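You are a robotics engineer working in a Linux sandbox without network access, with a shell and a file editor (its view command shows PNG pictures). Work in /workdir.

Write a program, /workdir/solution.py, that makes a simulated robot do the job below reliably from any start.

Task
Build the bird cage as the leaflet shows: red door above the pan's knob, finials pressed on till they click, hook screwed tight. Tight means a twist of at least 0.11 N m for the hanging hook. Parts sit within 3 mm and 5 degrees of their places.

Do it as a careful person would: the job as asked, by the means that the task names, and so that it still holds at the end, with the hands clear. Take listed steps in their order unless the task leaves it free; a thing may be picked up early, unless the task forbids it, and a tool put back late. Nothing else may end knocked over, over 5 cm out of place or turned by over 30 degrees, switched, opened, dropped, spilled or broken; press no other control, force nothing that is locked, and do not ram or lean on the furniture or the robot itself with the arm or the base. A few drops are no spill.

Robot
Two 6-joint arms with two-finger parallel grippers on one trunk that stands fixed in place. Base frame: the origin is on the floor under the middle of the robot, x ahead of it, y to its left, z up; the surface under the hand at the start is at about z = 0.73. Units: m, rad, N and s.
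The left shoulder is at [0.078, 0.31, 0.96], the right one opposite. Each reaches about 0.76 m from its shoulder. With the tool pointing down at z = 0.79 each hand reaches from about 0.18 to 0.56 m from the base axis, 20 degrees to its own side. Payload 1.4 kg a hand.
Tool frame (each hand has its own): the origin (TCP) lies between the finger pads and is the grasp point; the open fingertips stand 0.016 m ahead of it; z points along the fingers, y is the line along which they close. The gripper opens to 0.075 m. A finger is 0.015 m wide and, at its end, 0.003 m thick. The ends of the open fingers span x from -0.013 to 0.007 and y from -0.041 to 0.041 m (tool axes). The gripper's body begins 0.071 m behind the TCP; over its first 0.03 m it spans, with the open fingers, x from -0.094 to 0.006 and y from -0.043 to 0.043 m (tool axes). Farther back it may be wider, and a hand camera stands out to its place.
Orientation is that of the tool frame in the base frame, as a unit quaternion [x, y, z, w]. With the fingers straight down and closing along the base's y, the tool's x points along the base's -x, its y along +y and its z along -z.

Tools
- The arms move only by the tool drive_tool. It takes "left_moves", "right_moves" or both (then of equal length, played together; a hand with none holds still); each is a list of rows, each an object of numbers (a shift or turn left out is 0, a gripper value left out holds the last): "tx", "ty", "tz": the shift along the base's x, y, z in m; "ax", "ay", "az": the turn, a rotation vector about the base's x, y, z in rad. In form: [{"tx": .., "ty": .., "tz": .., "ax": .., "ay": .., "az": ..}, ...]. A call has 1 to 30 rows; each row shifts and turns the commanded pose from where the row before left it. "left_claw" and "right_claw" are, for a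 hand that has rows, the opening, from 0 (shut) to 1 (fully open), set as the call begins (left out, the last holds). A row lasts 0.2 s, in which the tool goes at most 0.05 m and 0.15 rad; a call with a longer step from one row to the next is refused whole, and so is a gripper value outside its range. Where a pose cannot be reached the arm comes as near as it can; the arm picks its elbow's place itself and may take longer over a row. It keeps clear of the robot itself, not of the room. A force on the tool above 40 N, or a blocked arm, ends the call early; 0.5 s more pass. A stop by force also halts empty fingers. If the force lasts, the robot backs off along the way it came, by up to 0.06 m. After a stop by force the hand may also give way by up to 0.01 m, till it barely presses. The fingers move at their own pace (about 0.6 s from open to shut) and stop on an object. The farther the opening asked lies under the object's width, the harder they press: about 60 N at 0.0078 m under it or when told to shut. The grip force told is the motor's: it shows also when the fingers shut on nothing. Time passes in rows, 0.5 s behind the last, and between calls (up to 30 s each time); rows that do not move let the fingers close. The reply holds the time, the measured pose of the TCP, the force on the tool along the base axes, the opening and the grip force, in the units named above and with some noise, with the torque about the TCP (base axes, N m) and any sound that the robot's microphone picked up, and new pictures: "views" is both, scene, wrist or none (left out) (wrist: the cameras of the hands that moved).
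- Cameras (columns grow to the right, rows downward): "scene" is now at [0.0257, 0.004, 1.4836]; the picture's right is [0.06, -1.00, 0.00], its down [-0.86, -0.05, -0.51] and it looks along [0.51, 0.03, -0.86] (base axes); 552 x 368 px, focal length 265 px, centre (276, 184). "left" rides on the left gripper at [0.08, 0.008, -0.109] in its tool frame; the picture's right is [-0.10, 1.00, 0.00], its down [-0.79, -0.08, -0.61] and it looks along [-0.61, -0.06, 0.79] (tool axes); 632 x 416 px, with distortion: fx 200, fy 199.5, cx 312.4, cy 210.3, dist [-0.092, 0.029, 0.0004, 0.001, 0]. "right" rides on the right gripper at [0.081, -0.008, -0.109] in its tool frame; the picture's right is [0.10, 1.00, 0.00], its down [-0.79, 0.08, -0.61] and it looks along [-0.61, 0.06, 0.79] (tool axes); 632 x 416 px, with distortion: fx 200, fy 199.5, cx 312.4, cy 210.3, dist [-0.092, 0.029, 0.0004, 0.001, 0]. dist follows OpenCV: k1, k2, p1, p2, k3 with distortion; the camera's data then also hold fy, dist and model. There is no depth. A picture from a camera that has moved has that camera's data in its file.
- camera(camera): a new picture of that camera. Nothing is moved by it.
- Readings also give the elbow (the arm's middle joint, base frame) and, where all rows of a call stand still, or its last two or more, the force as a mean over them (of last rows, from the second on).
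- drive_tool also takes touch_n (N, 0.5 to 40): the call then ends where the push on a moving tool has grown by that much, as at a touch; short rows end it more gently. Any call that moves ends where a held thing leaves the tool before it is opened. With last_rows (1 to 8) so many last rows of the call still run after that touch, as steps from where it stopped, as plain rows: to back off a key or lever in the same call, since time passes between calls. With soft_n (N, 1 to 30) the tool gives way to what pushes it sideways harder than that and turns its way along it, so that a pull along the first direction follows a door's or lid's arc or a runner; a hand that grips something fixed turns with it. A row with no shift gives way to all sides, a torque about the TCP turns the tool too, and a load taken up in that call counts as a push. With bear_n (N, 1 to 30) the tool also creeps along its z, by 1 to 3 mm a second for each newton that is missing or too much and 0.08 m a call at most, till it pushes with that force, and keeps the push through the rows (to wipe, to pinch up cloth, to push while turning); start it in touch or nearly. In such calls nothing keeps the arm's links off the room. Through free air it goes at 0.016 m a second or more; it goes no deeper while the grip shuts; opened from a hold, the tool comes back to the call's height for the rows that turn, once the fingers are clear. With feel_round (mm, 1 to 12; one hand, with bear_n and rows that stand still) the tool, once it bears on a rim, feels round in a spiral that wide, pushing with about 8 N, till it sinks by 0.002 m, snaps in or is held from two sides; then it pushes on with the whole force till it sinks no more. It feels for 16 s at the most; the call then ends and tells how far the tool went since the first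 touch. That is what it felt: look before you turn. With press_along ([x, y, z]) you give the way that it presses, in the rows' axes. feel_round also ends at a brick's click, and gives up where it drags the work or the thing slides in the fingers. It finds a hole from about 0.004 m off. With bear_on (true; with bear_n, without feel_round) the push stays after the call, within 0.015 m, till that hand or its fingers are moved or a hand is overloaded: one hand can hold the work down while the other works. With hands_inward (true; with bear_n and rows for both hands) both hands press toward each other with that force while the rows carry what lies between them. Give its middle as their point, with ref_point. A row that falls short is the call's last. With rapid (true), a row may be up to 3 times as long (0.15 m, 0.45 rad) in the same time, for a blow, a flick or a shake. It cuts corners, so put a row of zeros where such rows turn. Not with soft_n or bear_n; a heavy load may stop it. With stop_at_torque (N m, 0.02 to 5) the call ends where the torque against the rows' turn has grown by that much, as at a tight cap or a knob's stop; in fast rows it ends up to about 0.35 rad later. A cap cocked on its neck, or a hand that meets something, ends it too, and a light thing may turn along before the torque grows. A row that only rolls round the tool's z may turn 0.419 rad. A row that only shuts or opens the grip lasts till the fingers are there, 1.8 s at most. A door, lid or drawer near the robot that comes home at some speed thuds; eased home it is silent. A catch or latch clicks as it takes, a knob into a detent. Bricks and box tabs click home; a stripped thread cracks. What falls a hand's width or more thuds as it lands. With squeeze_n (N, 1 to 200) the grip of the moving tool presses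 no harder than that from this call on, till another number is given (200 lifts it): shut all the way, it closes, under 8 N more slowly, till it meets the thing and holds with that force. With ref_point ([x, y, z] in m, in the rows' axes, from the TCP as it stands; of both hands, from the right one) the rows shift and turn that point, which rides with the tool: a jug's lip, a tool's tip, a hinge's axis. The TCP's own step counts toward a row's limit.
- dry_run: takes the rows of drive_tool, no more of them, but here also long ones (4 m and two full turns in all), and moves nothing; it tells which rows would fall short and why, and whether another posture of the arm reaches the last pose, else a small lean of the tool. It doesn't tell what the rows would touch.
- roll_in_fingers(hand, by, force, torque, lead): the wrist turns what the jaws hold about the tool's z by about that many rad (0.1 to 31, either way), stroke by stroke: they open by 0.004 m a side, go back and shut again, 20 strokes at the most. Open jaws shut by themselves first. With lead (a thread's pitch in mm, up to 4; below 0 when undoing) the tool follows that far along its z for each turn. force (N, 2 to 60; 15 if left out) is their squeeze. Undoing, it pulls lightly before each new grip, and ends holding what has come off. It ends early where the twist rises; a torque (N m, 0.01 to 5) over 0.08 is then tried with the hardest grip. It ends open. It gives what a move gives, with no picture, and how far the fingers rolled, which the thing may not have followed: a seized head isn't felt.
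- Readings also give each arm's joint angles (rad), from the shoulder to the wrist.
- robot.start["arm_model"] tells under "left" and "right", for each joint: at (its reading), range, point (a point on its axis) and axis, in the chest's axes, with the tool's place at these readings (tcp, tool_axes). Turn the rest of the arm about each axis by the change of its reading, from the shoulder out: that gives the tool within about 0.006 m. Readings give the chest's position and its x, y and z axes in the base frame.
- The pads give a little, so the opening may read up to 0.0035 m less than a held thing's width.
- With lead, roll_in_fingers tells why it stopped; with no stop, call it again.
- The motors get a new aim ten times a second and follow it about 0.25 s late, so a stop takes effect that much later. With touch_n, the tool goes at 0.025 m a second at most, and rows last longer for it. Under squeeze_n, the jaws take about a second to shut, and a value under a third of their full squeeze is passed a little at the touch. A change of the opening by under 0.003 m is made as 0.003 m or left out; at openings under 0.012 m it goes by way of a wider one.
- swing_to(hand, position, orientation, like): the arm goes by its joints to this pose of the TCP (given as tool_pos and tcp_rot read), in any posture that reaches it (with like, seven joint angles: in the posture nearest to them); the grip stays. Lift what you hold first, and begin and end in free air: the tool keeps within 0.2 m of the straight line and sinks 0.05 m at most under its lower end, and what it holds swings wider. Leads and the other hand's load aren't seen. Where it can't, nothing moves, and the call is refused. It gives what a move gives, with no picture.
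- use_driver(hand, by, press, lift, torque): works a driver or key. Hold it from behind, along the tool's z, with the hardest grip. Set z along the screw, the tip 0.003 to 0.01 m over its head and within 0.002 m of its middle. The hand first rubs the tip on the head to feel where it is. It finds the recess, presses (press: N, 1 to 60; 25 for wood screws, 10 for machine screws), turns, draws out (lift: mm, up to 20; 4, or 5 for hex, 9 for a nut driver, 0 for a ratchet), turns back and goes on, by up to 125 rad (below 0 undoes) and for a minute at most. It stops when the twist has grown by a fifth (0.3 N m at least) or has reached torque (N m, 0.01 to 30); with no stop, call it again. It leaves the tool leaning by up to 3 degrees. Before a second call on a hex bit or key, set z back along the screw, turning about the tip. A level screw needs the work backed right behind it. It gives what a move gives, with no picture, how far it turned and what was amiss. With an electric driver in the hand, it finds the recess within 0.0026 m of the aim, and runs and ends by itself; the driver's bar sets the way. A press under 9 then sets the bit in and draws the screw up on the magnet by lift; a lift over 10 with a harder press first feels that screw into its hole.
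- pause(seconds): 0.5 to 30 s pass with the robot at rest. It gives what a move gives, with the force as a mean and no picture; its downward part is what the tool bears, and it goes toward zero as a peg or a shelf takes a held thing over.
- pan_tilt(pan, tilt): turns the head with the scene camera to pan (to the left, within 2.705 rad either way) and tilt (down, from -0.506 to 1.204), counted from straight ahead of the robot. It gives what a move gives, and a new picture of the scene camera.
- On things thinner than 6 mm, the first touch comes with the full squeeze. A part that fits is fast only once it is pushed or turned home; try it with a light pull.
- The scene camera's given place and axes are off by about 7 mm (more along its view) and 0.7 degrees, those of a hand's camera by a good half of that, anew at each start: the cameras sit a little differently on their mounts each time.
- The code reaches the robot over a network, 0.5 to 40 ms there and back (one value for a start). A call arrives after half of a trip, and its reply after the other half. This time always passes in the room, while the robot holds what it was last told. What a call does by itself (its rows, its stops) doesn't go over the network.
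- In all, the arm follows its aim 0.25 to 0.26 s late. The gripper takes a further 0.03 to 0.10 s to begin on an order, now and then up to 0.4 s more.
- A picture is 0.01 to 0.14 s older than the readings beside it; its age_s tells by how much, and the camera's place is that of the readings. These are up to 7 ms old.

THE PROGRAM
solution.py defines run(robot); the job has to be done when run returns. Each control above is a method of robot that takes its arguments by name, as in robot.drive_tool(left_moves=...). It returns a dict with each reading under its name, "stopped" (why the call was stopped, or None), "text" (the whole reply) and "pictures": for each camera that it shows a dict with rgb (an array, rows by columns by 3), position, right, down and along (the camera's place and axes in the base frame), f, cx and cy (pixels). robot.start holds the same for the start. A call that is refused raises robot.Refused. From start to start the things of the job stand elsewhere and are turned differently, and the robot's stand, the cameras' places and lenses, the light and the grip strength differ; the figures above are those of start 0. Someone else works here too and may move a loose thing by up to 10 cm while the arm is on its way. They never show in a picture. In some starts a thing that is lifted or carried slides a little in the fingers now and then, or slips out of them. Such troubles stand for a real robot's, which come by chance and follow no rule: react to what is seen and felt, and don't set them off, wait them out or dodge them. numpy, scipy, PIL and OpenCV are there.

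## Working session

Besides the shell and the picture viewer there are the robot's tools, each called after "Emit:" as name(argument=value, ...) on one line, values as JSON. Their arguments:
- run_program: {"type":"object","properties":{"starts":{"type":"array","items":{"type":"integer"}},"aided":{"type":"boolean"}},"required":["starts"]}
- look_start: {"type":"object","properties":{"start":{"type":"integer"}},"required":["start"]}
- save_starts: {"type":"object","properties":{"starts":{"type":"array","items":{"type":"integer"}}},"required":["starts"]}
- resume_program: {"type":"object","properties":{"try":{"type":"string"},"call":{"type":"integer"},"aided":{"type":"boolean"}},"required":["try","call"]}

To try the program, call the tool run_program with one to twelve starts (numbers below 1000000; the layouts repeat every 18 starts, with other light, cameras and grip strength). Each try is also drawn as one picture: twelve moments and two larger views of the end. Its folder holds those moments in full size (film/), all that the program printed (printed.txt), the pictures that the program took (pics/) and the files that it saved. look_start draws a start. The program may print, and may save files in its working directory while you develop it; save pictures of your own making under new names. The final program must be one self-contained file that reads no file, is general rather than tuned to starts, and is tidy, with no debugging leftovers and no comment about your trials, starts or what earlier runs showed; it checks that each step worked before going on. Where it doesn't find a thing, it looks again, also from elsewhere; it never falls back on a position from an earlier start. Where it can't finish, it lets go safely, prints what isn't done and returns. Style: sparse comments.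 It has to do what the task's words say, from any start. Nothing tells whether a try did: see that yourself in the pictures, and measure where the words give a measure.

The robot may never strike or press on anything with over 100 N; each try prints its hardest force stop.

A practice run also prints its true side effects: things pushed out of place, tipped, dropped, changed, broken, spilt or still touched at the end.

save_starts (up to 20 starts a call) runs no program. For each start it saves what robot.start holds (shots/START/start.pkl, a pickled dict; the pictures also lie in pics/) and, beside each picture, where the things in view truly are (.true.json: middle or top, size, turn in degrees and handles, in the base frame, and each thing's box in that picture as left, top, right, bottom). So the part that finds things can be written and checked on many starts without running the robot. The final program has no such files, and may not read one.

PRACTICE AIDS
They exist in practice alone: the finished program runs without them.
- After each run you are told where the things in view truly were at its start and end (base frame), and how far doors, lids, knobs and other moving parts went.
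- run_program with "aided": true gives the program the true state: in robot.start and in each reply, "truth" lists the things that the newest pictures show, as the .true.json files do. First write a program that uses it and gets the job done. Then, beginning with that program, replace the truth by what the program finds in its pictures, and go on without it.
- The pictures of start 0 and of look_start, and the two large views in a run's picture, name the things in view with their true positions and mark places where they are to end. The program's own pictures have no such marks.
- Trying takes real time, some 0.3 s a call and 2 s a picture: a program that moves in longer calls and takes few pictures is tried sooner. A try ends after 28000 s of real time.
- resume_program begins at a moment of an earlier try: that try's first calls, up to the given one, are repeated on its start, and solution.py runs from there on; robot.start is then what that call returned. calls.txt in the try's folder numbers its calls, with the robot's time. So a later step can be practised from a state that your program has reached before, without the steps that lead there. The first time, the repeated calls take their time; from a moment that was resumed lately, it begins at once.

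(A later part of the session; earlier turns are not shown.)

View /workdir/v/s1.png

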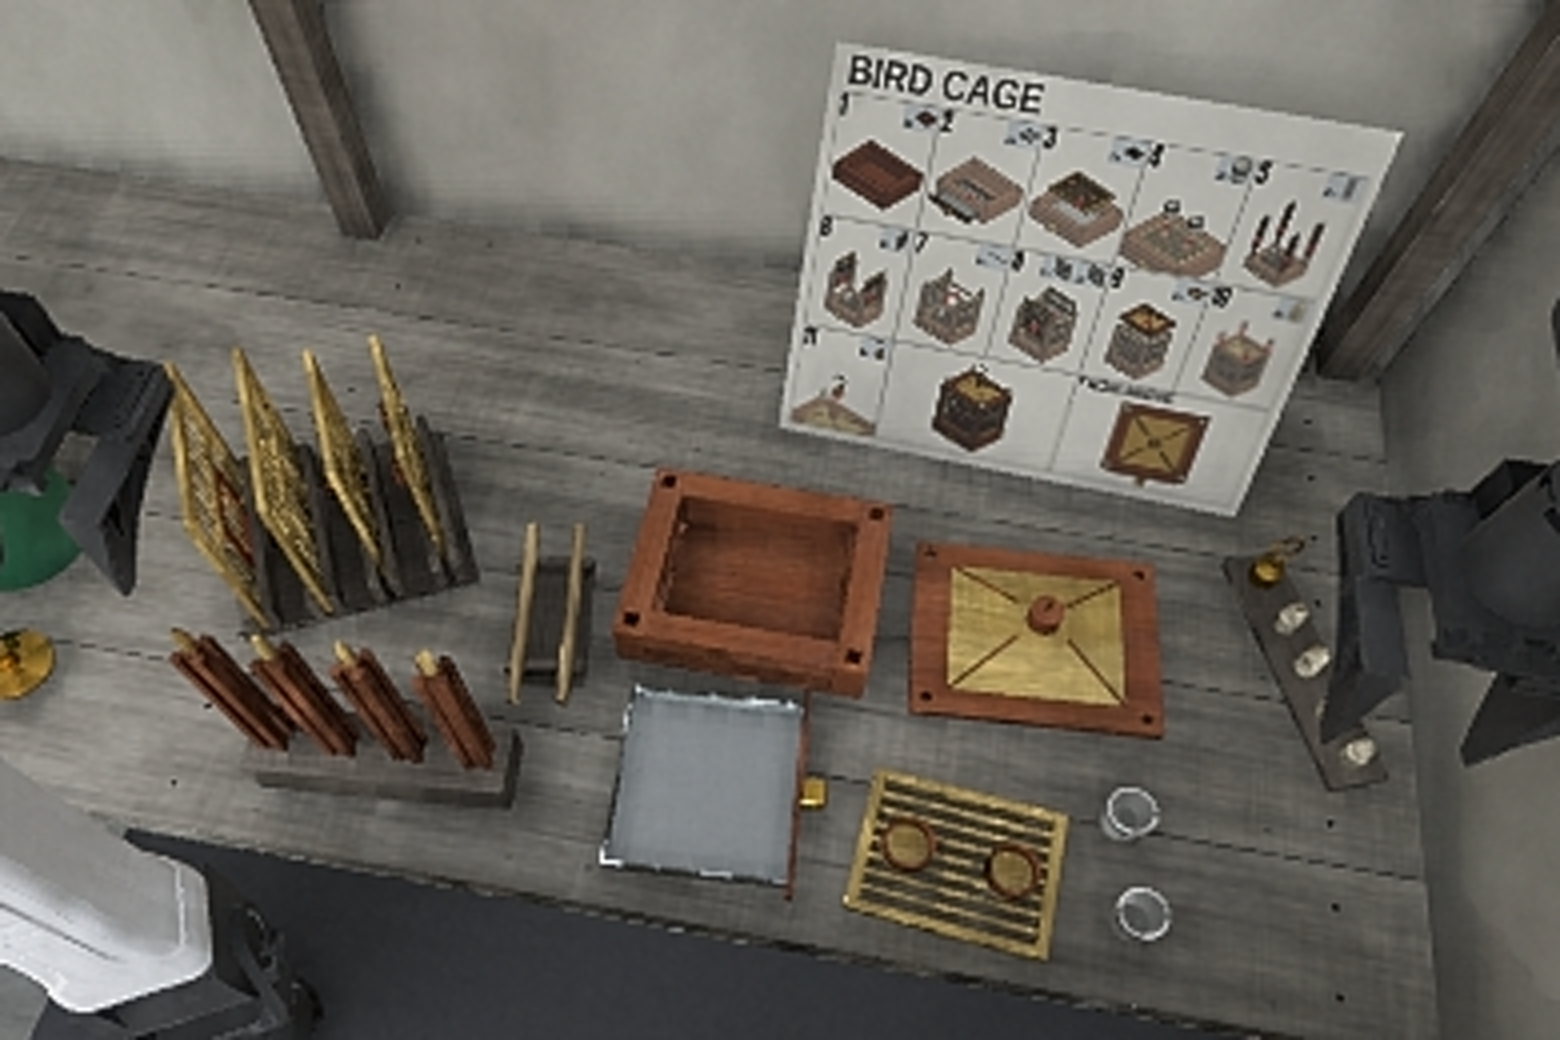

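View /workdir/v/all0.png

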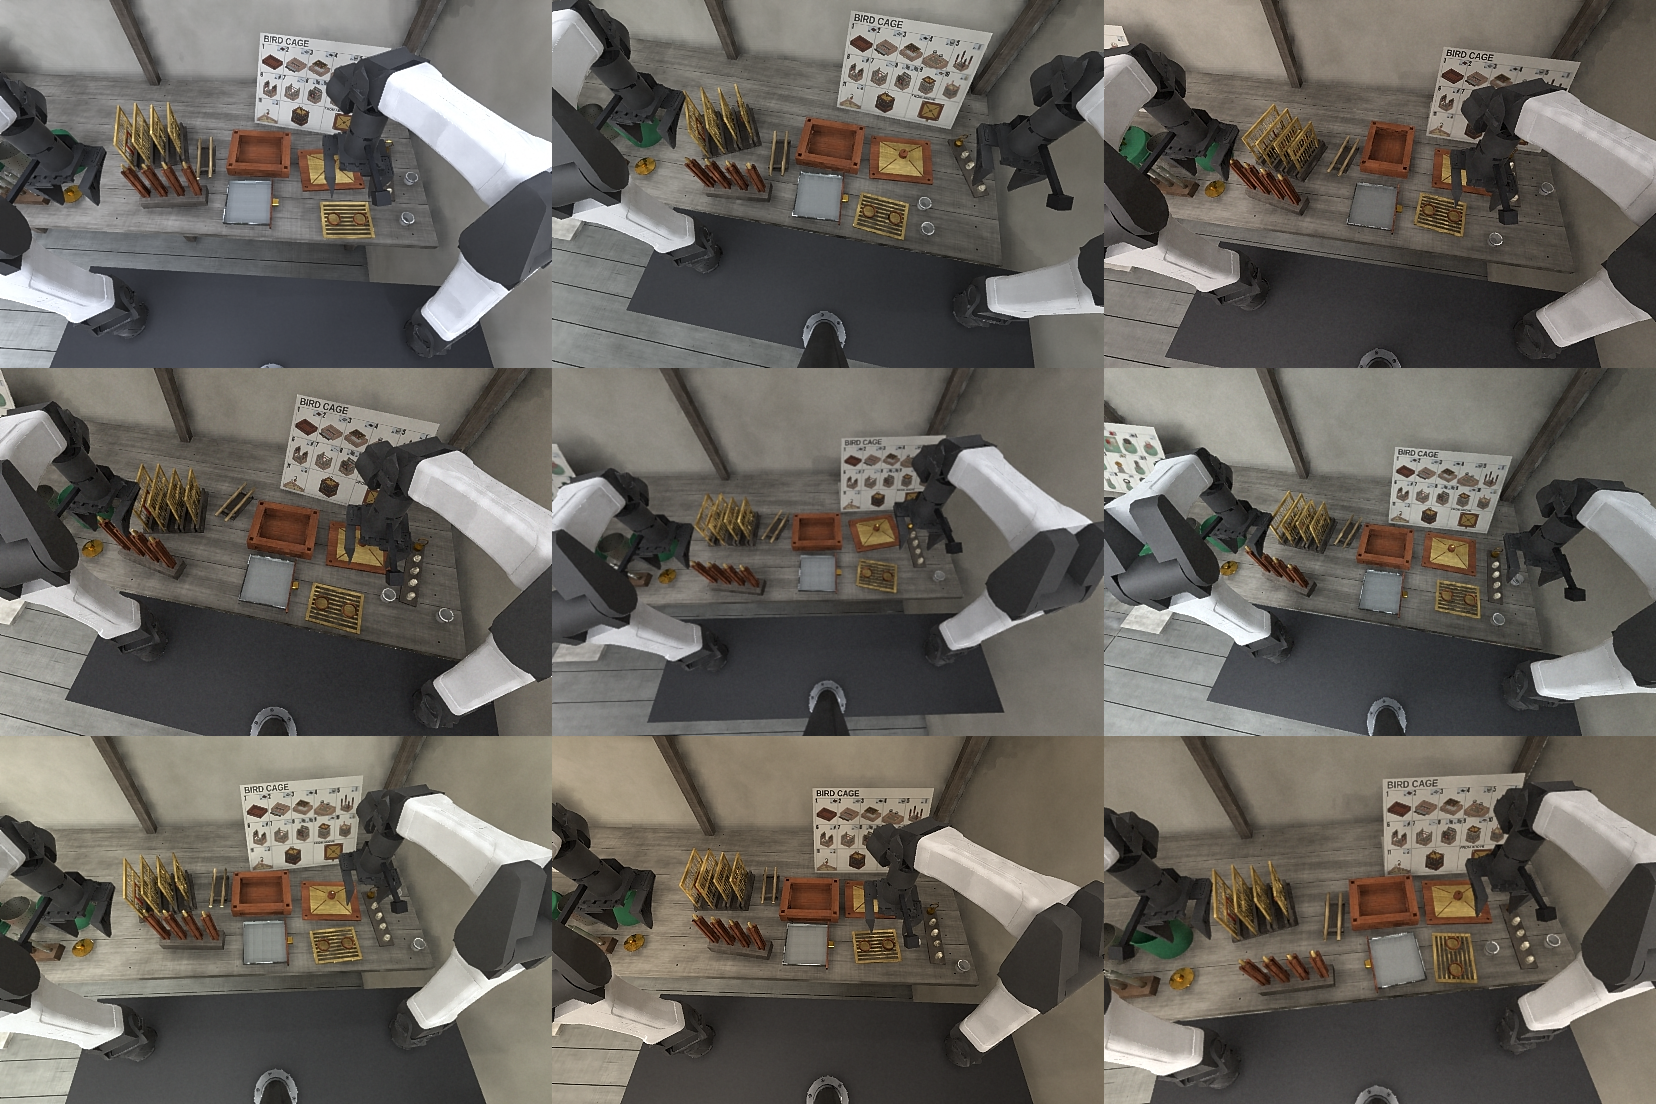

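View /workdir/v/all1.png

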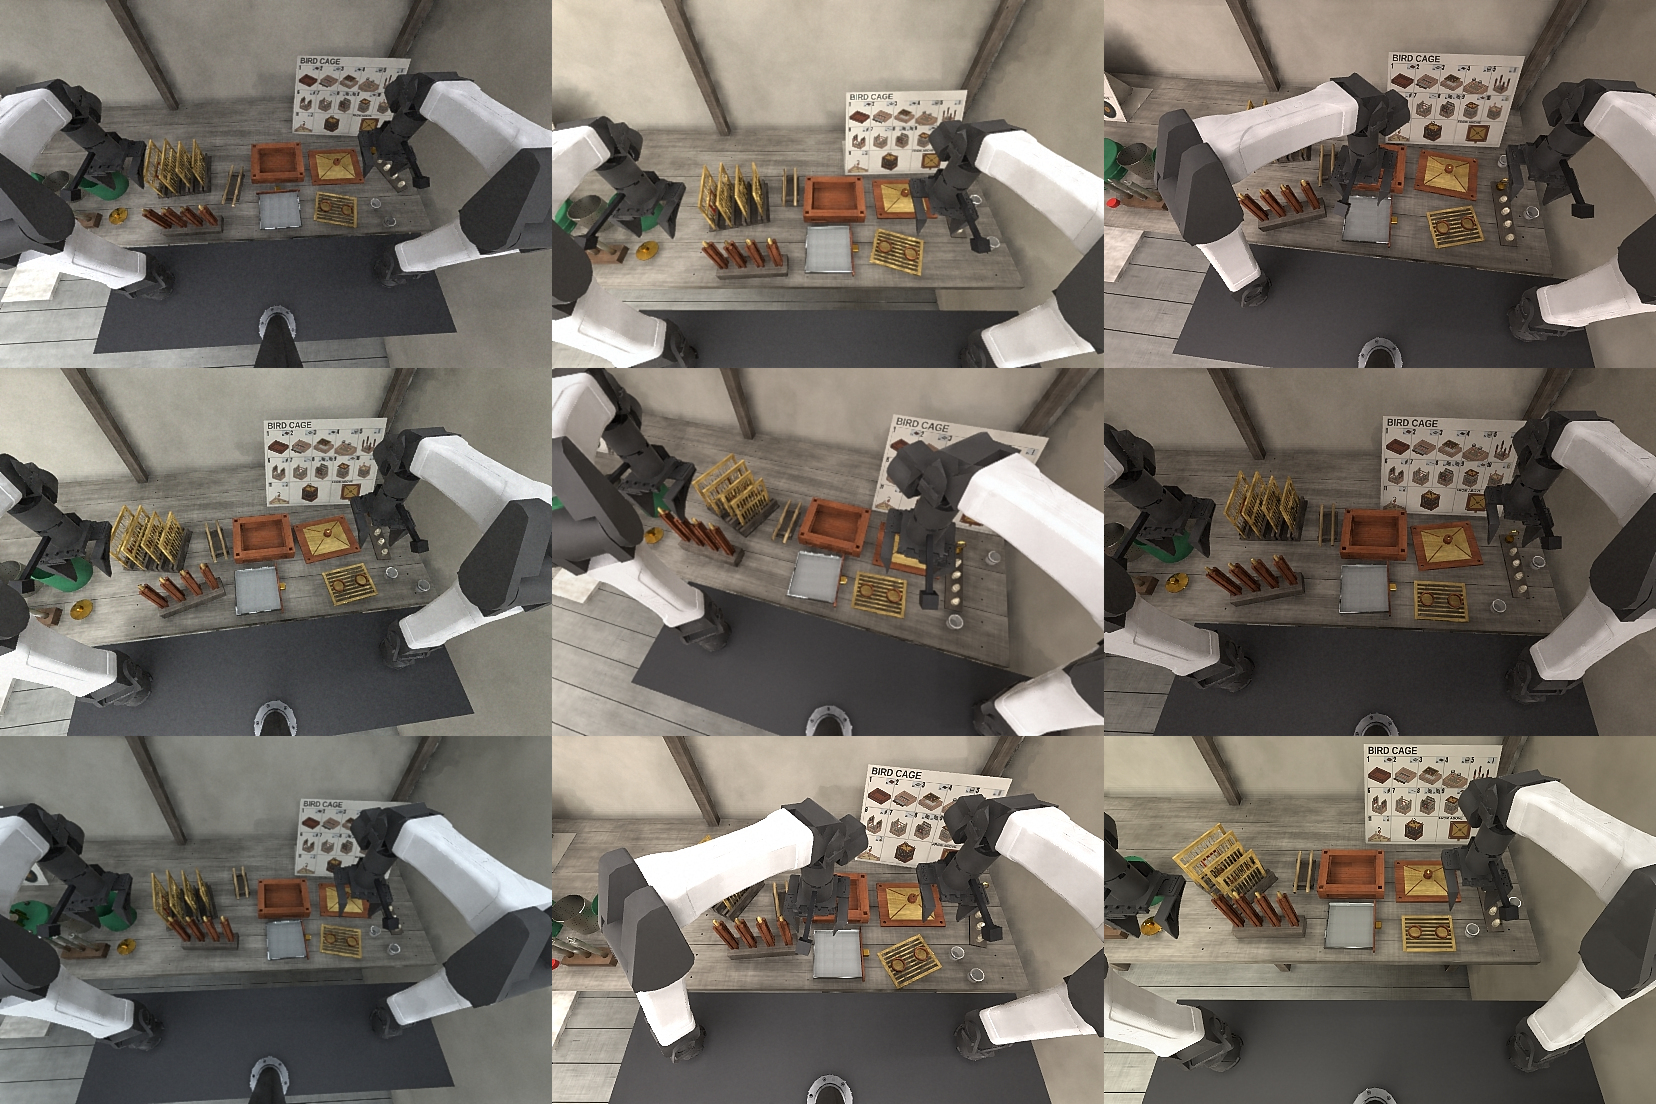

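```bash
cd /workdir; python3 -c "
import json,pickle
for i in range(18):
    T={}
    for c in ['scene','left','right']:
        for t in json.load(open(f'shots/{i}/pics/000_{c}.true.json'))['things']:
            T[(t['name'],tuple(t['centre']))]=t
    d=pickle.load(open(f'shots/{i}/start.pkl','rb'))
    print('==',i,d['left_tool_pos'],d['right_tool_pos'],d['chest position'],d['pictures']['scene']['f'],d['pictures']['left']['f'], d['left_elbow'])
    print('; '.join(f\"{t['name']} {t['centre'][0]:.3f},{t['centre'][1]:.3f} {t['yaw']:.0f}\" for k,t in sorted(T.items())))
    if i==1:
        for k,t in T.items(): print(t)
"
```

```text
== 0 [0.2752, 0.4448, 0.9709] [0.3052, -0.1344, 1.0101] [0.0001, -0.0001, 0.9599] 264.6 200.0 [0.0989, 0.322, 1.2231]
cage base 0.592,0.080 -90; cage roof 0.554,-0.162 -84; door panel 0.584,0.517 16; feed cup 0.374,-0.381 128; feed cup 0.521,-0.424 93; floor grate 0.368,-0.203 93; grooved post 0.401,0.410 -84; grooved post 0.406,0.358 -84; grooved post 0.411,0.307 -84; grooved post 0.417,0.255 -84; perch 0.564,0.288 -81; perch 0.570,0.248 -81; plain long panel 0.599,0.467 16; short panel 0.612,0.423 16; short panel 0.626,0.373 16; sliding pan 0.409,0.091 1
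== 1 [0.2721, 0.4477, 0.9959] [0.3063, -0.3018, 0.9958] [0.0001, -0.0, 0.9598] 255.5 200.0 [0.0959, 0.3199, 1.2227]
cage base 0.492,0.080 -90; cage roof 0.494,-0.159 -86; door panel 0.449,0.514 29; feed cup 0.261,-0.246 -140; feed cup 0.340,-0.237 9; floor grate 0.284,-0.114 -95; grooved post 0.273,0.413 -85; grooved post 0.277,0.361 -85; grooved post 0.282,0.309 -88; grooved post 0.286,0.257 -80; perch 0.428,0.266 -80; perch 0.435,0.226 -80; plain long panel 0.474,0.468 29; short panel 0.496,0.428 29; short panel 0.521,0.382 29; sliding pan 0.310,0.075 4
{'name': 'cage base', 'centre': [0.492, 0.08, 0.753], 'size': [0.206, 0.166, 0.046], 'yaw': -90.0, 'tilt': 0, 'foot_top_z': [0.73, 0.776], 'box': [396, 184, 506, 253]}
{'name': 'sliding pan', 'centre': [0.31, 0.075, 0.739], 'size': [0.17, 0.165, 0.019], 'yaw': 4.0, 'tilt': 0, 'foot_top_z': [0.73, 0.749], 'box': [436, 100, 553, 187]}
{'name': 'floor grate', 'centre': [0.284, -0.114, 0.739], 'size': [0.152, 0.116, 0.018], 'yaw': -95.0, 'tilt': 0, 'foot_top_z': [0.73, 0.748], 'box': [358, 73, 463, 160]}
{'name': 'feed cup', 'centre': [0.34, -0.237, 0.745], 'size': [0.036, 0.034, 0.03], 'yaw': 9.0, 'tilt': 0, 'foot_top_z': [0.73, 0.76], 'box': [328, 131, 349, 155]}
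{'name': 'feed cup', 'centre': [0.261, -0.246, 0.745], 'size': [0.036, 0.034, 0.03], 'yaw': -140.0, 'tilt': 0, 'foot_top_z': [0.73, 0.76], 'box': [332, 83, 356, 109]}
{'name': 'grooved post', 'centre': [0.273, 0.413, 0.832], 'size': [0.022, 0.022, 0.193], 'yaw': -85.0, 'tilt': 0, 'foot_top_z': [0.736, 0.929], 'box': [675, 120, 1060, 196]}
{'name': 'grooved post', 'centre': [0.277, 0.361, 0.832], 'size': [0.022, 0.022, 0.193], 'yaw': -85.0, 'tilt': 0, 'foot_top_z': [0.736, 0.929], 'box': [640, 119, 1061, 205]}
{'name': 'grooved post', 'centre': [0.282, 0.309, 0.832], 'size': [0.022, 0.022, 0.193], 'yaw': -88.0, 'tilt': 0, 'foot_top_z': [0.736, 0.929], 'box': [610, 122, 1001, 206]}
{'name': 'grooved post', 'centre': [0.286, 0.257, 0.832], 'size': [0.022, 0.022, 0.193], 'yaw': -80.0, 'tilt': 0, 'foot_top_z': [0.736, 0.929], 'box': [573, 131, 873, 205]}
{'name': 'door panel', 'centre': [0.449, 0.514, 0.807], 'size': [0.167, 0.006, 0.139], 'yaw': 29.0, 'tilt': 0, 'foot_top_z': [0.738, 0.877], 'box': [587, 194, 767, 293]}
{'name': 'plain long panel', 'centre': [0.474, 0.468, 0.807], 'size': [0.167, 0.006, 0.139], 'yaw': 29.0, 'tilt': 0, 'foot_top_z': [0.738, 0.877], 'box': [562, 202, 696, 292]}
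{'name': 'short panel', 'centre': [0.496, 0.428, 0.807], 'size': [0.127, 0.018, 0.139], 'yaw': 29.0, 'tilt': 0, 'foot_top_z': [0.738, 0.877], 'box': [540, 218, 633, 287]}
{'name': 'short panel', 'centre': [0.521, 0.382, 0.807], 'size': [0.127, 0.018, 0.139], 'yaw': 29.0, 'tilt': 0, 'foot_top_z': [0.738, 0.877], 'box': [520, 223, 593, 289]}
{'name': 'perch', 'centre': [0.428, 0.266, 0.751], 'size': [0.01, 0.01, 0.172], 'yaw': -80.0, 'tilt': 90, 'foot_top_z': [0.745, 0.757], 'box': [499, 177, 548, 232]}
{'name': 'perch', 'centre': [0.435, 0.226, 0.751], 'size': [0.01, 0.01, 0.172], 'yaw': -80.0, 'tilt': 90, 'foot_top_z': [0.745, 0.757], 'box': [486, 177, 529, 234]}
{'name': 'cage roof', 'centre': [0.494, -0.159, 0.759], 'size': [0.206, 0.166, 0.059], 'yaw': -86.0, 'tilt': 0, 'foot_top_z': [0.73, 0.789], 'box': [309, 175, 407, 235]}
== 2 [0.2811, 0.4364, 0.9913] [0.2951, -0.1558, 0.9723] [-0.0001, -0.0001, 0.96] 249.7 200.0 [0.0989, 0.32, 1.2231]
cage base 0.596,0.061 178; cage roof 0.549,-0.209 -92; door panel 0.553,0.481 -15; feed cup 0.306,-0.292 28; feed cup 0.507,-0.474 -28; floor grate 0.374,-0.135 -97; grooved post 0.335,0.317 -102; grooved post 0.346,0.368 -102; grooved post 0.357,0.418 -102; grooved post 0.367,0.469 -102; perch 0.543,0.195 -103; perch 0.552,0.234 -103; plain long panel 0.539,0.431 -15; short panel 0.514,0.336 -15; short panel 0.527,0.387 -15; sliding pan 0.371,0.069 -1
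== 3 [0.2705, 0.4518, 0.9704] [0.3051, -0.134, 0.9721] [0.0, -0.0002, 0.9601] 270.0 200.0 [0.098, 0.322, 1.2231]
cage base 0.492,0.080 -90; cage roof 0.487,-0.171 -88; door panel 0.480,0.533 13; feed cup 0.305,-0.410 2; feed cup 0.332,-0.255 -8; floor grate 0.272,-0.113 87; grooved post 0.290,0.380 -101; grooved post 0.300,0.431 -101; grooved post 0.309,0.482 -101; grooved post 0.319,0.533 -101; perch 0.565,0.247 -112; perch 0.580,0.284 -112; plain long panel 0.492,0.483 13; short panel 0.502,0.438 13; short panel 0.514,0.387 13; sliding pan 0.311,0.083 1
== 4 [0.2852, 0.4254, 0.9709] [0.3088, -0.2457, 1.0121] [-0.0002, -0.0, 0.9601] 210.1 200.0 [0.1001, 0.318, 1.223]
cage base 0.544,0.032 -90; cage roof 0.546,-0.223 -81; door panel 0.574,0.471 -1; feed cup 0.326,-0.435 -89; feed cup 0.492,-0.453 63; floor grate 0.343,-0.203 78; grooved post 0.300,0.253 -98; grooved post 0.306,0.304 -98; grooved post 0.313,0.356 -98; grooved post 0.320,0.407 -98; perch 0.572,0.194 -113; perch 0.588,0.231 -113; plain long panel 0.573,0.419 -1; short panel 0.571,0.321 -1; short panel 0.572,0.373 -1; sliding pan 0.356,0.019 -1
== 5 [0.2717, 0.4515, 0.9719] [0.3064, -0.3007, 0.9722] [0.0001, 0.0002, 0.9601] 217.3 200.0 [0.0979, 0.322, 1.2231]
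cage base 0.492,0.080 -90; cage roof 0.513,-0.174 -93; door panel 0.527,0.496 -5; feed cup 0.266,-0.328 176; feed cup 0.426,-0.415 30; floor grate 0.326,-0.203 -92; grooved post 0.274,0.337 -97; grooved post 0.286,0.388 -104; grooved post 0.298,0.438 -104; grooved post 0.311,0.489 -104; perch 0.541,0.228 -103; perch 0.550,0.267 -103; plain long panel 0.522,0.444 -5; short panel 0.513,0.347 -5; short panel 0.518,0.399 -5; sliding pan 0.307,0.058 1
== 6 [0.2891, 0.4206, 0.9702] [0.3555, -0.2365, 0.9723] [-0.0001, -0.0001, 0.9601] 244.0 200.0 [0.1009, 0.318, 1.223]
cage base 0.542,0.030 -90; cage roof 0.514,-0.219 -93; door panel 0.531,0.455 15; feed cup 0.322,-0.476 -14; feed cup 0.526,-0.459 169; floor grate 0.338,-0.211 -86; grooved post 0.362,0.177 -93; grooved post 0.365,0.229 -93; grooved post 0.367,0.281 -93; grooved post 0.370,0.333 -93; perch 0.577,0.169 -91; perch 0.577,0.209 -91; plain long panel 0.544,0.405 15; short panel 0.555,0.360 15; short panel 0.568,0.310 15; sliding pan 0.355,0.010 1
== 7 [0.2744, 0.4452, 1.0233] [0.3046, -0.1352, 0.972] [0.0001, -0.0001, 0.9602] 245.7 200.0 [0.0991, 0.3211, 1.2231]
cage base 0.542,0.080 -90; cage roof 0.564,-0.152 -90; door panel 0.579,0.488 2; feed cup 0.302,-0.419 -175; feed cup 0.380,-0.277 -4; floor grate 0.371,-0.152 -85; grooved post 0.339,0.221 -97; grooved post 0.346,0.273 -97; grooved post 0.352,0.324 -97; grooved post 0.359,0.376 -97; perch 0.605,0.262 -86; perch 0.608,0.222 -86; plain long panel 0.580,0.436 2; short panel 0.582,0.390 2; short panel 0.583,0.338 2; sliding pan 0.368,0.073 0
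== 8 [0.3111, 0.364, 0.9698] [0.3065, -0.3002, 0.9701] [0.0002, -0.0001, 0.9602] 273.4 200.0 [0.11, 0.3112, 1.2218]
cage base 0.492,-0.070 -90; cage roof 0.482,-0.309 -94; door panel 0.491,0.391 12; feed cup 0.301,-0.368 -104; feed cup 0.305,-0.554 103; floor grate 0.292,-0.258 173; grooved post 0.262,0.267 -85; grooved post 0.264,0.216 -89; grooved post 0.265,0.164 -89; grooved post 0.267,0.112 -89; perch 0.458,0.068 -94; perch 0.461,0.108 -94; plain long panel 0.503,0.340 12; short panel 0.513,0.295 12; short panel 0.524,0.244 12; sliding pan 0.300,-0.079 -175
== 9 [0.3027, 0.3936, 0.9714] [0.3056, -0.3002, 0.9716] [0.0, 0.0, 0.96] 210.1 200.0 [0.1071, 0.315, 1.222]
cage base 0.498,-0.026 -90; cage roof 0.480,-0.265 -90; door panel 0.456,0.421 5; feed cup 0.231,-0.410 111; feed cup 0.300,-0.377 133; floor grate 0.294,-0.236 -103; grooved post 0.249,0.358 -91; grooved post 0.250,0.253 -89; grooved post 0.250,0.305 -89; grooved post 0.251,0.201 -89; perch 0.403,0.129 -100; perch 0.410,0.168 -100; plain long panel 0.461,0.369 5; short panel 0.464,0.324 5; short panel 0.469,0.272 5; sliding pan 0.312,-0.026 92
== 10 [0.2987, 0.3989, 0.9699] [0.3082, -0.2469, 0.9717] [-0.0001, 0.0002, 0.9599] 253.3 200.0 [0.106, 0.316, 1.2218]
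cage base 0.542,-0.020 -90; cage roof 0.557,-0.270 -89; door panel 0.509,0.388 11; feed cup 0.377,-0.512 5; feed cup 0.536,-0.515 11; floor grate 0.357,-0.216 73; grooved post 0.297,0.298 -87; grooved post 0.299,0.246 -87; grooved post 0.302,0.194 -87; grooved post 0.305,0.142 -87; perch 0.596,0.161 -85; perch 0.599,0.121 -85; plain long panel 0.519,0.337 11; short panel 0.528,0.292 11; short panel 0.538,0.241 11; sliding pan 0.363,-0.012 1
== 11 [0.2635, 0.0689, 0.9727] [0.3065, -0.3006, 0.9709] [0.0, 0.0002, 0.9602] 253.0 200.0 [0.122, 0.2418, 1.216]
cage base 0.492,0.080 -90; cage roof 0.502,-0.171 -96; door panel 0.554,0.506 12; feed cup 0.377,-0.427 -31; feed cup 0.566,-0.367 -144; floor grate 0.313,-0.192 -74; grooved post 0.264,0.386 -70; grooved post 0.282,0.337 -70; grooved post 0.300,0.289 -70; grooved post 0.319,0.240 -70; perch 0.481,0.266 -80; perch 0.488,0.227 -80; plain long panel 0.564,0.455 12; short panel 0.574,0.410 12; short panel 0.584,0.359 12; sliding pan 0.307,0.069 2
== 12 [0.2997, 0.3965, 0.9703] [0.3062, -0.2995, 0.9704] [0.0002, -0.0, 0.96] 238.6 200.0 [0.106, 0.3151, 1.2217]
cage base 0.492,-0.020 -90; cage roof 0.476,-0.252 -83; door panel 0.511,0.428 -10; feed cup 0.248,-0.518 71; feed cup 0.303,-0.431 10; floor grate 0.291,-0.290 -82; grooved post 0.279,0.297 -75; grooved post 0.293,0.247 -75; grooved post 0.306,0.196 -75; grooved post 0.320,0.146 -75; perch 0.499,0.167 -78; perch 0.508,0.128 -78; plain long panel 0.502,0.377 -10; short panel 0.485,0.280 -10; short panel 0.494,0.332 -10; sliding pan 0.304,0.006 1
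== 13 [0.2528, 0.473, 1.0143] [0.2602, -0.0802, 1.0079] [0.0, 0.0, 0.9601] 257.5 200.0 [0.0941, 0.3239, 1.2229]
cage base 0.492,0.130 -90; cage roof 0.482,-0.118 -89; door panel 0.527,0.545 -22; feed cup 0.275,-0.268 -80; feed cup 0.509,-0.374 -58; floor grate 0.306,-0.056 -87; grooved post 0.302,0.414 -93; grooved post 0.305,0.466 -93; grooved post 0.308,0.518 -93; grooved post 0.311,0.570 -93; perch 0.473,0.275 -90; perch 0.473,0.315 -90; plain long panel 0.507,0.497 -22; short panel 0.470,0.406 -22; short panel 0.490,0.454 -22; sliding pan 0.310,0.131 6
== 14 [0.2902, 0.4258, 0.9717] [0.3464, -0.2809, 0.9722] [0.0, 0.0003, 0.96] 264.0 200.0 [0.1041, 0.3202, 1.222]
cage base 0.492,0.030 -90; cage roof 0.472,-0.203 -82; door panel 0.550,0.455 1; feed cup 0.264,-0.331 -135; feed cup 0.408,-0.478 -3; floor grate 0.281,-0.173 -91; grooved post 0.273,0.407 -76; grooved post 0.285,0.356 -76; grooved post 0.298,0.306 -76; grooved post 0.310,0.255 -76; perch 0.525,0.211 -84; perch 0.529,0.171 -84; plain long panel 0.550,0.403 1; short panel 0.551,0.357 1; short panel 0.552,0.305 1; sliding pan 0.310,0.041 4
== 15 [0.3056, 0.387, 1.0029] [0.3126, -0.24, 1.0046] [-0.0, -0.0001, 0.9599] 214.2 200.0 [0.109, 0.3141, 1.2219]
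cage base 0.542,-0.070 -90; cage roof 0.538,-0.329 -95; door panel 0.503,0.387 16; feed cup 0.304,-0.460 -17; feed cup 0.380,-0.412 47; floor grate 0.352,-0.279 -101; grooved post 0.358,0.128 -92; grooved post 0.359,0.180 -92; grooved post 0.361,0.232 -92; grooved post 0.363,0.284 -92; perch 0.628,0.128 -80; perch 0.635,0.088 -80; plain long panel 0.517,0.337 16; short panel 0.530,0.293 16; short panel 0.544,0.243 16; sliding pan 0.364,-0.082 3
== 16 [0.271, 0.0282, 0.973] [0.3024, -0.2516, 0.9722] [0.0001, 0.0002, 0.96] 261.6 200.0 [0.1421, 0.213, 1.2049]
cage base 0.492,-0.020 -90; cage roof 0.480,-0.265 -90; door panel 0.573,0.420 -30; feed cup 0.235,-0.413 -158; feed cup 0.301,-0.373 87; floor grate 0.285,-0.236 -65; grooved post 0.315,0.274 -85; grooved post 0.320,0.222 -85; grooved post 0.324,0.170 -85; grooved post 0.328,0.118 -85; perch 0.468,0.169 -78; perch 0.477,0.130 -78; plain long panel 0.548,0.375 -30; short panel 0.499,0.289 -30; short panel 0.525,0.335 -30; sliding pan 0.305,-0.035 1
== 17 [0.2701, 0.4506, 0.9706] [0.339, -0.2012, 0.9722] [0.0, -0.0, 0.96] 278.6 200.0 [0.098, 0.322, 1.223]
cage base 0.592,0.080 -90; cage roof 0.579,-0.163 -90; door panel 0.614,0.521 -34; feed cup 0.388,-0.279 73; feed cup 0.482,-0.423 -163; floor grate 0.387,-0.153 -90; grooved post 0.396,0.389 -89; grooved post 0.397,0.337 -89; grooved post 0.398,0.285 -89; grooved post 0.399,0.233 -89; perch 0.602,0.260 -88; perch 0.604,0.220 -88; plain long panel 0.585,0.477 -34; short panel 0.531,0.396 -34; short panel 0.559,0.439 -34; sliding pan 0.410,0.067 0
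```

```bash
cd /workdir; python3 -c "
import pickle,numpy as np
d=pickle.load(open('shots/1/start.pkl','rb'))
p=d['pictures']['scene']
def ray(u,v): return p['along']+p['right']*(u-p['cx'])/p['f']+p['down']*(v-p['cy'])/p['f']
for uv in [(285,106),(400,129)]:
    r=ray(*uv); print(p['position']+r*(0.73-p['position'][2])/r[2])
for uv in [(299,11),(441,33)]:
    r=ray(*uv); print([ (p['position']+r*(z-p['position'][2])/r[2]).round(3) for z in (0.85,0.9,0.95,1.0)])
for uv in [(396,141),(436,195),(407,143),(429,187)]:
    r=ray(*uv); print(p['position']+r*(0.745-p['position'][2])/r[2])
"; pip list 2>/dev/null; which gcc g++ cc; free -g; lscpu | head -20
```

```text
[0.67815619 0.10503484 0.73      ]
[ 0.65195446 -0.31698599  0.73      ]
[array([1.054, 0.12 , 0.85 ]), array([0.971, 0.111, 0.9  ]), array([0.888, 0.102, 0.95 ]), array([0.806, 0.094, 1.   ])]
[array([ 1.024, -0.419,  0.85 ]), array([ 0.944, -0.384,  0.9  ]), array([ 0.863, -0.35 ,  0.95 ]), array([ 0.783, -0.315,  1.   ])]
[ 0.58536805 -0.29638359  0.745     ]
[ 0.4054187  -0.41692216  0.745     ]
[ 0.58415079 -0.33314258  0.745     ]
[ 0.42923417 -0.39723475  0.745     ]
               total        used        free      shared  buff/cache   available
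Mem:               3           0           3           0           0           3
Swap:              0           0           0which: no gcc in (/usr/local/sbin:/usr/local/bin:/usr/sbin:/usr/bin:/sbin:/bin)
which: no g++ in (/usr/local/sbin:/usr/local/bin:/usr/sbin:/usr/bin:/sbin:/bin)
which: no cc in (/usr/local/sbin:/usr/local/bin:/usr/sbin:/usr/bin:/sbin:/bin)
bash: lscpu: command not found
```

```bash
mkdir -p /workdir/dev; cd /workdir; cat > solution.py <<'EOF'
import numpy as np, pickle, os, sys
from scipy.spatial.transform import Rotation as Rot
LOG=[]
DOWN=np.diag([-1.,1,-1])
def rz(a): return Rot.from_rotvec([0,0,np.radians(a)]).as_matrix()
def ry(a): return Rot.from_rotvec([0,np.radians(a),0]).as_matrix()
class R:
    def __init__(s,robot): s.r=robot; s.last=dict(robot.start)
    def call(s,name,**k):
        o=getattr(s.r,name)(**k); LOG.append((name,k,o)); s.last.update(o); return o
    def pose(s,h): return np.array(s.last[h+'_tool_pos']),Rot.from_quat(s.last[h+'_tcp_rot']).as_matrix()
    def go(s,h,p,Rm,views='wrist',**k):
        p0,R0=s.pose(h); d=np.array(p)-p0; w=Rot.from_matrix(Rm@R0.T).as_rotvec()
        n=int(max(np.linalg.norm(d)/0.04,np.linalg.norm(w)/0.12))+1
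        rows=[dict(zip(['tx','ty','tz','ax','ay','az'],map(float,np.r_[d,w]/n)))]*n+[{}]*2
        o=s.call('drive_tool',**{h+'_moves':rows},views=views,**k)
        p1,R1=s.pose(h)
        print(len(LOG),h,'aim',np.round(p,3),'err mm',np.round((p1-p)*1000,1),'deg',np.round(np.degrees(Rot.from_matrix(R1@Rm.T).as_rotvec()),1),o['stopped'],o[h+'_force'])
        return o
def run(robot):
    print(os.getcwd(),sys.path,os.listdir('.'))
    try: print(os.listdir('/workdir'))
    except Exception as e: print(e)
    print(robot.start.keys()); print(robot.start.get('truth'))
    r=R(robot); LOG.append(('start',{},robot.start))
    o=r.go('right',[0.5,-0.1,0.98],ry(-40)@DOWN); print(o['text']); print(o.keys())
    for z in (0.98,0.91,0.85):
        for y in (-0.27,-0.19,-0.11,-0.03,0.04)[::1 if z!=0.91 else -1]:
            r.go('right',[0.63+(z-0.85)*0.35,y,z],ry(-45)@DOWN)
    r.go('right',[0.5,0.0,0.98],ry(-20)@DOWN)
    pickle.dump(LOG,open('log.pkl','wb'))
EOF
```

```text
(no output)
```

Emit:
run_program(starts=[1], aided=true)

```text
start 1: the program ran to its end; ended at 22 s after 17 calls; force stops 0; side effects: none; picture: runs/003_start1/film.png
truly, at the start (base frame, m): cage base middle [0.492, 0.08, 0.753], turned -90.0 degrees; sliding pan middle [0.31, 0.075, 0.739], turned 4.0 degrees; floor grate middle [0.284, -0.114, 0.739], turned -95.0 degrees; feed cup middle [0.34, -0.237, 0.745], turned 9.0 degrees; feed cup middle [0.261, -0.246, 0.745], turned -140.0 degrees; grooved post middle [0.273, 0.413, 0.832], turned -85.0 degrees; grooved post middle [0.277, 0.361, 0.832], turned -85.0 degrees; grooved post middle [0.282, 0.309, 0.832], turned -88.0 degrees; grooved post middle [0.286, 0.257, 0.832], turned -80.0 degrees; door panel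 middle [0.449, 0.514, 0.807], turned 29.0 degrees; plain long panel middle [0.474, 0.468, 0.807], turned 29.0 degrees; short panel middle [0.496, 0.428, 0.807], turned 29.0 degrees; short panel middle [0.521, 0.382, 0.807], turned 29.0 degrees; perch middle [0.428, 0.266, 0.751], turned -80.0 degrees; perch middle [0.435, 0.226, 0.751], turned -80.0 degrees; cage roof middle [0.494, -0.159, 0.759], turned -86.0 degrees
truly, at the end (base frame, m): cage base middle [0.492, 0.08, 0.753], turned -90.0 degrees; sliding pan middle [0.31, 0.075, 0.739], turned 4.0 degrees; floor grate middle [0.284, -0.114, 0.739], turned -95.0 degrees; feed cup middle [0.34, -0.237, 0.745], turned 9.0 degrees; feed cup middle [0.261, -0.246, 0.745], turned -140.0 degrees; grooved post middle [0.273, 0.413, 0.832], turned -85.0 degrees; grooved post middle [0.277, 0.361, 0.832], turned -85.0 degrees; grooved post middle [0.282, 0.309, 0.832], turned -88.0 degrees; grooved post middle [0.286, 0.257, 0.832], turned -80.0 degrees; door panel middle [0.449, 0.514, 0.807], turned 29.0 degrees; plain long panel middle [0.474, 0.468, 0.807], turned 29.0 degrees; short panel middle [0.496, 0.428, 0.807], turned 29.0 degrees; short panel middle [0.521, 0.382, 0.807], turned 29.0 degrees; perch middle [0.428, 0.266, 0.751], turned -80.0 degrees; perch middle [0.435, 0.226, 0.751], turned -80.0 degrees; cage roof middle [0.494, -0.159, 0.759], turned -86.0 degrees

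right_gripper_width: 0.0749
right_gripper_force: 0.0
right_joint angles: [0.494, 0.386, 0.0, 1.452, 0.674, 1.876, 0.394]
right_elbow: [0.1651, -0.243, 1.2051]
right joints allow a turn about the tool's z of: [1.571, -2.443]
chest position: [0.0001, -0.0, 0.9598]
chest axes: [[1.0, 0.0, 0.0], [0.0, 1.0, 0.0], [0.0, 0.0, 1.0]]
head pan, tilt: [0.19, 1.138]
dict_keys(['stopped', 'text', 'time_s', 'left_tool_pos', 'left_tcp_rot', 'left_force', 'left_mean force', 'left_torque', 'left_gripper_width', 'left_gripper_force', 'left_joint angles', 'left_elbow', 'right_tool_pos', 'right_tcp_rot', 'right_force', 'right_mean force', 'right_torque', 'right_gripper_width', 'right_gripper_force', 'right_joint angles', 'right_elbow', "right joints allow a turn about the tool's z of", 'chest position', 'chest axes', 'head pan, tilt', 'truth', 'pictures'])
3 right aim [ 0.676 -0.27   0.98 ] err mm [0.5 3.6 1.9] deg [-0.3 -0.5 -0.4] None [-1.8, -0.1, -0.3]
4 right aim [ 0.676 -0.19   0.98 ] err mm [ 0.4  0.7 -0.7] deg [ 0.4 -0.6  0.6] None [-0.5, -0.1, 0.3]
5 right aim [ 0.676 -0.11   0.98 ] err mm [  0.4 -79.3  -0.7] deg [ 0.4 -0.6  0.6] None [-0.7, 0.0, -0.6]
6 right aim [ 0.676 -0.03   0.98 ] err mm [  -1.3 -152.5   -3.1] deg [ 0.2 -0.3  0.4] None [-1.8, 0.2, 0.8]
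7 right aim [0.676 0.04  0.98 ] err mm [  -4.6 -208.9   -4. ] deg [ 0.2 -0.2  0.4] None [0.3, -0.7, -0.6]
8 right aim [0.651 0.04  0.91 ] err mm [  14.2 -174.8   56.1] deg [ 0.2 -0.   0.6] None [-0.7, -0.3, 0.0]
9 right aim [ 0.651 -0.03   0.91 ] err mm [  1.3 -37.1  15.5] deg [ 0.1  0.1 -0.1] None [-1.1, -0.8, 0.7]
10 right aim [ 0.651 -0.11   0.91 ] err mm [ 1.6  0.1 -4.7] deg [-0.3  0.1 -0.4] None [1.0, 0.1, -0.5]
11 right aim [ 0.651 -0.19   0.91 ] err mm [ 1.  -0.4 -0.8] deg [0.2 0.2 0.2] None [1.4, 0.5, -0.2]
12 right aim [ 0.651 -0.27   0.91 ] err mm [-0.4 -3.1  0. ] deg [ 0.1  0.3 -0.2] None [1.3, 0.2, 0.0]
13 right aim [ 0.63 -0.27  0.85] err mm [-0.7  0.6  1.4] deg [ 0.  -0.4  0.3] None [0.4, 0.3, -0.3]
14 right aim [ 0.63 -0.19  0.85] err mm [0.2 3.6 8.8] deg [ 0.  -0.8  0.5] None [-0.7, 0.4, -0.1]
15 right aim [ 0.63 -0.11  0.85] err mm [-0.6  0.4 -1.5] deg [-0.1 -0.  -0. ] None [-1.6, -0.4, 0.6]
16 right aim [ 0.63 -0.03  0.85] err mm [ 2.1  0.1 -0.8] deg [ 0.2 -0.  -0.2] None [-1.2, -0.5, -0.7]
17 right aim [0.63 0.04 0.85] err mm [ -0.8 -29.8  -3.3] deg [ 0.1  0.3 -0.2] None [-0.8, -1.4, 0.2]
18 right aim [0.5  0.   0.98] err mm [ 102.2    5.8 -114.1] deg [ -0.7 -19.4  -0.2] None [-0.8, -1.1, 0.2]
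```

```bash
cd /workdir; ls runs/003_start1 runs/003_start1/*/; head -c 2500 runs/003_start1/printed.txt; echo; cat runs/003_start1/calls.txt | cut -c1-200; python3 -c "
import pickle
L=pickle.load(open('runs/003_start1/log.pkl','rb'))
for i in (1,4,5,16,17): print(i,L[i][2]['text'][:700],'\n')
"
```

```text
runs/003_start1:
calls.txt
film
film.png
log.pkl
pics
printed.txt
solution.py

runs/003_start1/film/:
00_0s.png
01_0s.png
02_6s.png
03_6s.png
04_6s.png
05_12s.png
06_12s.png
07_17s.png
08_17s.png
09_17s.png
10_22s.png
11_22s.png

runs/003_start1/pics/:
000_left.json
000_left.png
000_right.json
000_right.png
000_scene.json
000_scene.png
001_right.json
001_right.png
002_right.json
002_right.png
003_right.json
003_right.png
005_right.json
005_right.png
006_right.json
006_right.png
007_right.json
007_right.png
008_right.json
008_right.png
009_right.json
009_right.png
010_right.json
010_right.png
012_right.json
012_right.png
013_right.json
013_right.png
014_right.json
014_right.png
015_right.json
015_right.png
017_right.json
017_right.png
018_right.json
018_right.png
019_right.json
019_right.png
020_right.json
020_right.png
['shots', 'solution.py', 'dev', 'v', 'pics', 'start0', 'runs']
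dict_keys(['stopped', 'text', 'time_s', 'left_tool_pos', 'left_tcp_rot', 'left_force', 'left_torque', 'left_gripper_width', 'left_gripper_force', 'left_joint angles', 'left_elbow', 'right_tool_pos', 'right_tcp_rot', 'right_force', 'right_torque', 'right_gripper_width', 'right_gripper_force', 'right_joint angles', 'right_elbow', 'chest position', 'chest axes', 'head pan, tilt', 'truth', 'pictures', 'arm_model'])
[{'name': 'cage base', 'centre': [0.492, 0.08, 0.753], 'size': [0.206, 0.166, 0.046], 'yaw': -90.0, 'tilt': 0, 'foot_top_z': [0.73, 0.776]}, {'name': 'sliding pan', 'centre': [0.31, 0.075, 0.739], 'size': [0.17, 0.165, 0.019], 'yaw': 4.0, 'tilt': 0, 'foot_top_z': [0.73, 0.749]}, {'name': 'floor grate', 'centre': [0.284, -0.114, 0.739], 'size': [0.152, 0.116, 0.018], 'yaw': -95.0, 'tilt': 0, 'foot_top_z': [0.73, 0.748]}, {'name': 'feed cup', 'centre': [0.34, -0.237, 0.745], 'size': [0.036, 0.034, 0.03], 'yaw': 9.0, 'tilt': 0, 'foot_top_z': [0.73, 0.76]}, {'name': 'feed cup', 'centre': [0.261, -0.246, 0.745], 'size': [0.036, 0.034, 0.03], 'yaw': -140.0, 'tilt': 0, 'foot_top_z': [0.73, 0.76]}, {'name': 'grooved post', 'centre': [0.273, 0.413, 0.832], 'size': [0.022, 0.022, 0.193], 'yaw': -85.0, 'tilt': 0, 'foot_top_z': [0.736, 0.929]}, {'name': 'grooved post', 'centre': [0.277, 0.361, 0.832], 'size': [0.022, 0.022, 0.193], 'yaw': -85.0, 'tilt': 0, 'foot_top_z': [0.736, 0.929]}, {'name': 'grooved post', 'centre': [0.282, 0.309, 0.832], 'size': [0.022, 0.022, 0.193], 'yaw': -88.0, 'tilt': 0, 'foot_top_z': [0.736, 0.929]}, {'name': 'grooved post', 'centre': [0.286, 0.257, 0.832], 'size': [0.022, 0.022, 0.193], 'yaw': -80.0, 'tilt': 0, 'foot_top_z': [0.736, 0.929]}, {'name': 'door panel', 'centre': [0.449, 0.514, 0.807], 'size': [0.167, 0.006, 0.139], 'yaw': 29.0, 'tilt':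 0, 'foot_top_z': [0.738, 0.877]}, {'name': 'plain long panel', 'centre': [0.474, 0.468, 0.807], 'size': [0.167, 0.006, 0.139], 'yaw': 29.0, 'tilt': 0, 'foot_top_z': [0.738
1 2.5 s drive_tool
2 4.9 s drive_tool
3 6.2 s drive_tool
4 6.9 s drive_tool
5 7.6 s drive_tool
6 8.3 s drive_tool
7 9.3 s drive_tool
8 10.4 s drive_tool
9 11.7 s drive_tool
10 13.2 s drive_tool
11 14.6 s drive_tool
12 15.9 s drive_tool
13 17.2 s drive_tool
14 18.5 s drive_tool
15 19.9 s drive_tool
16 20.8 s drive_tool
17 21.7 s drive_tool
1 time_s: 2.5
left_tool_pos: [0.2721, 0.4478, 0.9959]
left_tcp_rot: [-0.001, 1.0, 0.009, 0.001]
left_force: [-0.5, 0.1, 0.4]
left_mean force: [-0.17, -0.27, -0.07]
left_torque: [-0.02, -0.02, -0.01]
left_gripper_width: 0.0749
left_gripper_force: 0.1
left_joint angles: [-0.515, 0.08, 0.0, 1.679, 1.372, 1.585, -0.513]
left_elbow: [0.0959, 0.3199, 1.2227]
right_tool_pos: [0.4976, -0.1027, 0.9825]
right_tcp_rot: [0.0, 0.941, 0.002, 0.34]
right_force: [-0.5, -0.2, 0.2]
right_mean force: [-1.45, -0.47, -0.84]
right_torque: [-0.03, 0.03, 0.01]
right_gripper_width: 0.0749
right_gripper_force: 0.0
right_joint angles: [0.494, 0.386, 0.0, 1.452, 0.674, 1.876, 0.394]
right_elbow: [0.1651, -0.243, 1.2051]
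 

4 time_s: 6.9
left_tool_pos: [0.2721, 0.4477, 0.9959]
left_tcp_rot: [-0.001, 1.0, 0.009, 0.001]
left_force: [1.3, 0.0, -0.1]
left_torque: [0.02, 0.02, 0.01]
left_gripper_width: 0.0749
left_gripper_force: 0.0
left_joint angles: [-0.515, 0.08, 0.0, 1.679, 1.372, 1.585, -0.513]
left_elbow: [0.0959, 0.3199, 1.2227]
right_tool_pos: [0.6759, -0.1893, 0.9793]
right_tcp_rot: [-0.004, 0.922, 0.005, 0.388]
right_force: [-0.7, 0.0, -0.6]
right_torque: [0.0, -0.01, 0.03]
right_gripper_width: 0.0749
right_gripper_force: 0.1
right_joint angles: [0.202, 1.072, 0.0, 0.361, 0.92, 1.703, 0.14]
right_elbow: [0.3069, -0.2491, 1.086]
right hand out of reach, approached as far as the arm can: row 1 (row 1: the arm  

5 time_s: 7.6
left_tool_pos: [0.272, 0.4479, 0.9959]
left_tcp_rot: [-0.002, 1.0, 0.009, 0.001]
left_force: [0.6, -0.1, 0.2]
left_torque: [-0.01, 0.0, -0.01]
left_gripper_width: 0.0749
left_gripper_force: 0.1
left_joint angles: [-0.517, 0.08, 0.0, 1.679, 1.372, 1.585, -0.513]
left_elbow: [0.0959, 0.3199, 1.2227]
right_tool_pos: [0.6742, -0.1825, 0.9769]
right_tcp_rot: [-0.003, 0.923, 0.003, 0.385]
right_force: [-1.8, 0.2, 0.8]
right_torque: [-0.03, -0.02, 0.03]
right_gripper_width: 0.0749
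right_gripper_force: 0.0
right_joint angles: [0.216, 1.091, 0.0, 0.33, 0.941, 1.717, 0.152]
right_elbow: [0.3078, -0.2448, 1.0821]
right hand out of reach, approached as far as the arm can: row 1 (row 1: the a 

16 time_s: 20.8
left_tool_pos: [0.2721, 0.4477, 0.9959]
left_tcp_rot: [-0.001, 1.0, 0.009, 0.001]
left_force: [-0.5, -0.6, -0.2]
left_torque: [-0.03, 0.0, -0.01]
left_gripper_width: 0.0749
left_gripper_force: 0.2
left_joint angles: [-0.515, 0.08, 0.0, 1.679, 1.372, 1.585, -0.513]
left_elbow: [0.0959, 0.3199, 1.2227]
right_tool_pos: [0.6292, 0.0102, 0.8467]
right_tcp_rot: [0.002, 0.925, 0.0, 0.38]
right_force: [-0.8, -1.4, 0.2]
right_torque: [0.03, -0.01, 0.03]
right_gripper_width: 0.0749
right_gripper_force: 0.0
right_joint angles: [0.571, 1.347, 0.0, 0.328, 0.773, 1.962, 0.431]
right_elbow: [0.2929, -0.15, 1.019]
right hand out of reach, approached as far as the arm can: row 2 (row 2: the arm  

17 time_s: 21.7
left_tool_pos: [0.2721, 0.4477, 0.9959]
left_tcp_rot: [-0.001, 1.0, 0.009, 0.001]
left_force: [-0.2, -0.4, -0.3]
left_torque: [0.0, -0.03, 0.01]
left_gripper_width: 0.0749
left_gripper_force: 0.1
left_joint angles: [-0.515, 0.08, 0.0, 1.679, 1.372, 1.585, -0.513]
left_elbow: [0.0959, 0.3199, 1.2227]
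right_tool_pos: [0.6022, 0.0058, 0.8659]
right_tcp_rot: [0.001, 0.941, -0.006, 0.337]
right_force: [-0.8, -1.1, 0.2]
right_torque: [0.05, -0.02, -0.01]
right_gripper_width: 0.0749
right_gripper_force: 0.1
right_joint angles: [0.579, 1.281, 0.0, 0.337, 0.925, 1.936, 0.468]
right_elbow: [0.288, -0.151, 1.0351]
right hand out of reach, approached as far as the arm can: row 2 (row 2: the 
```

View /workdir/runs/003_start1/film.png

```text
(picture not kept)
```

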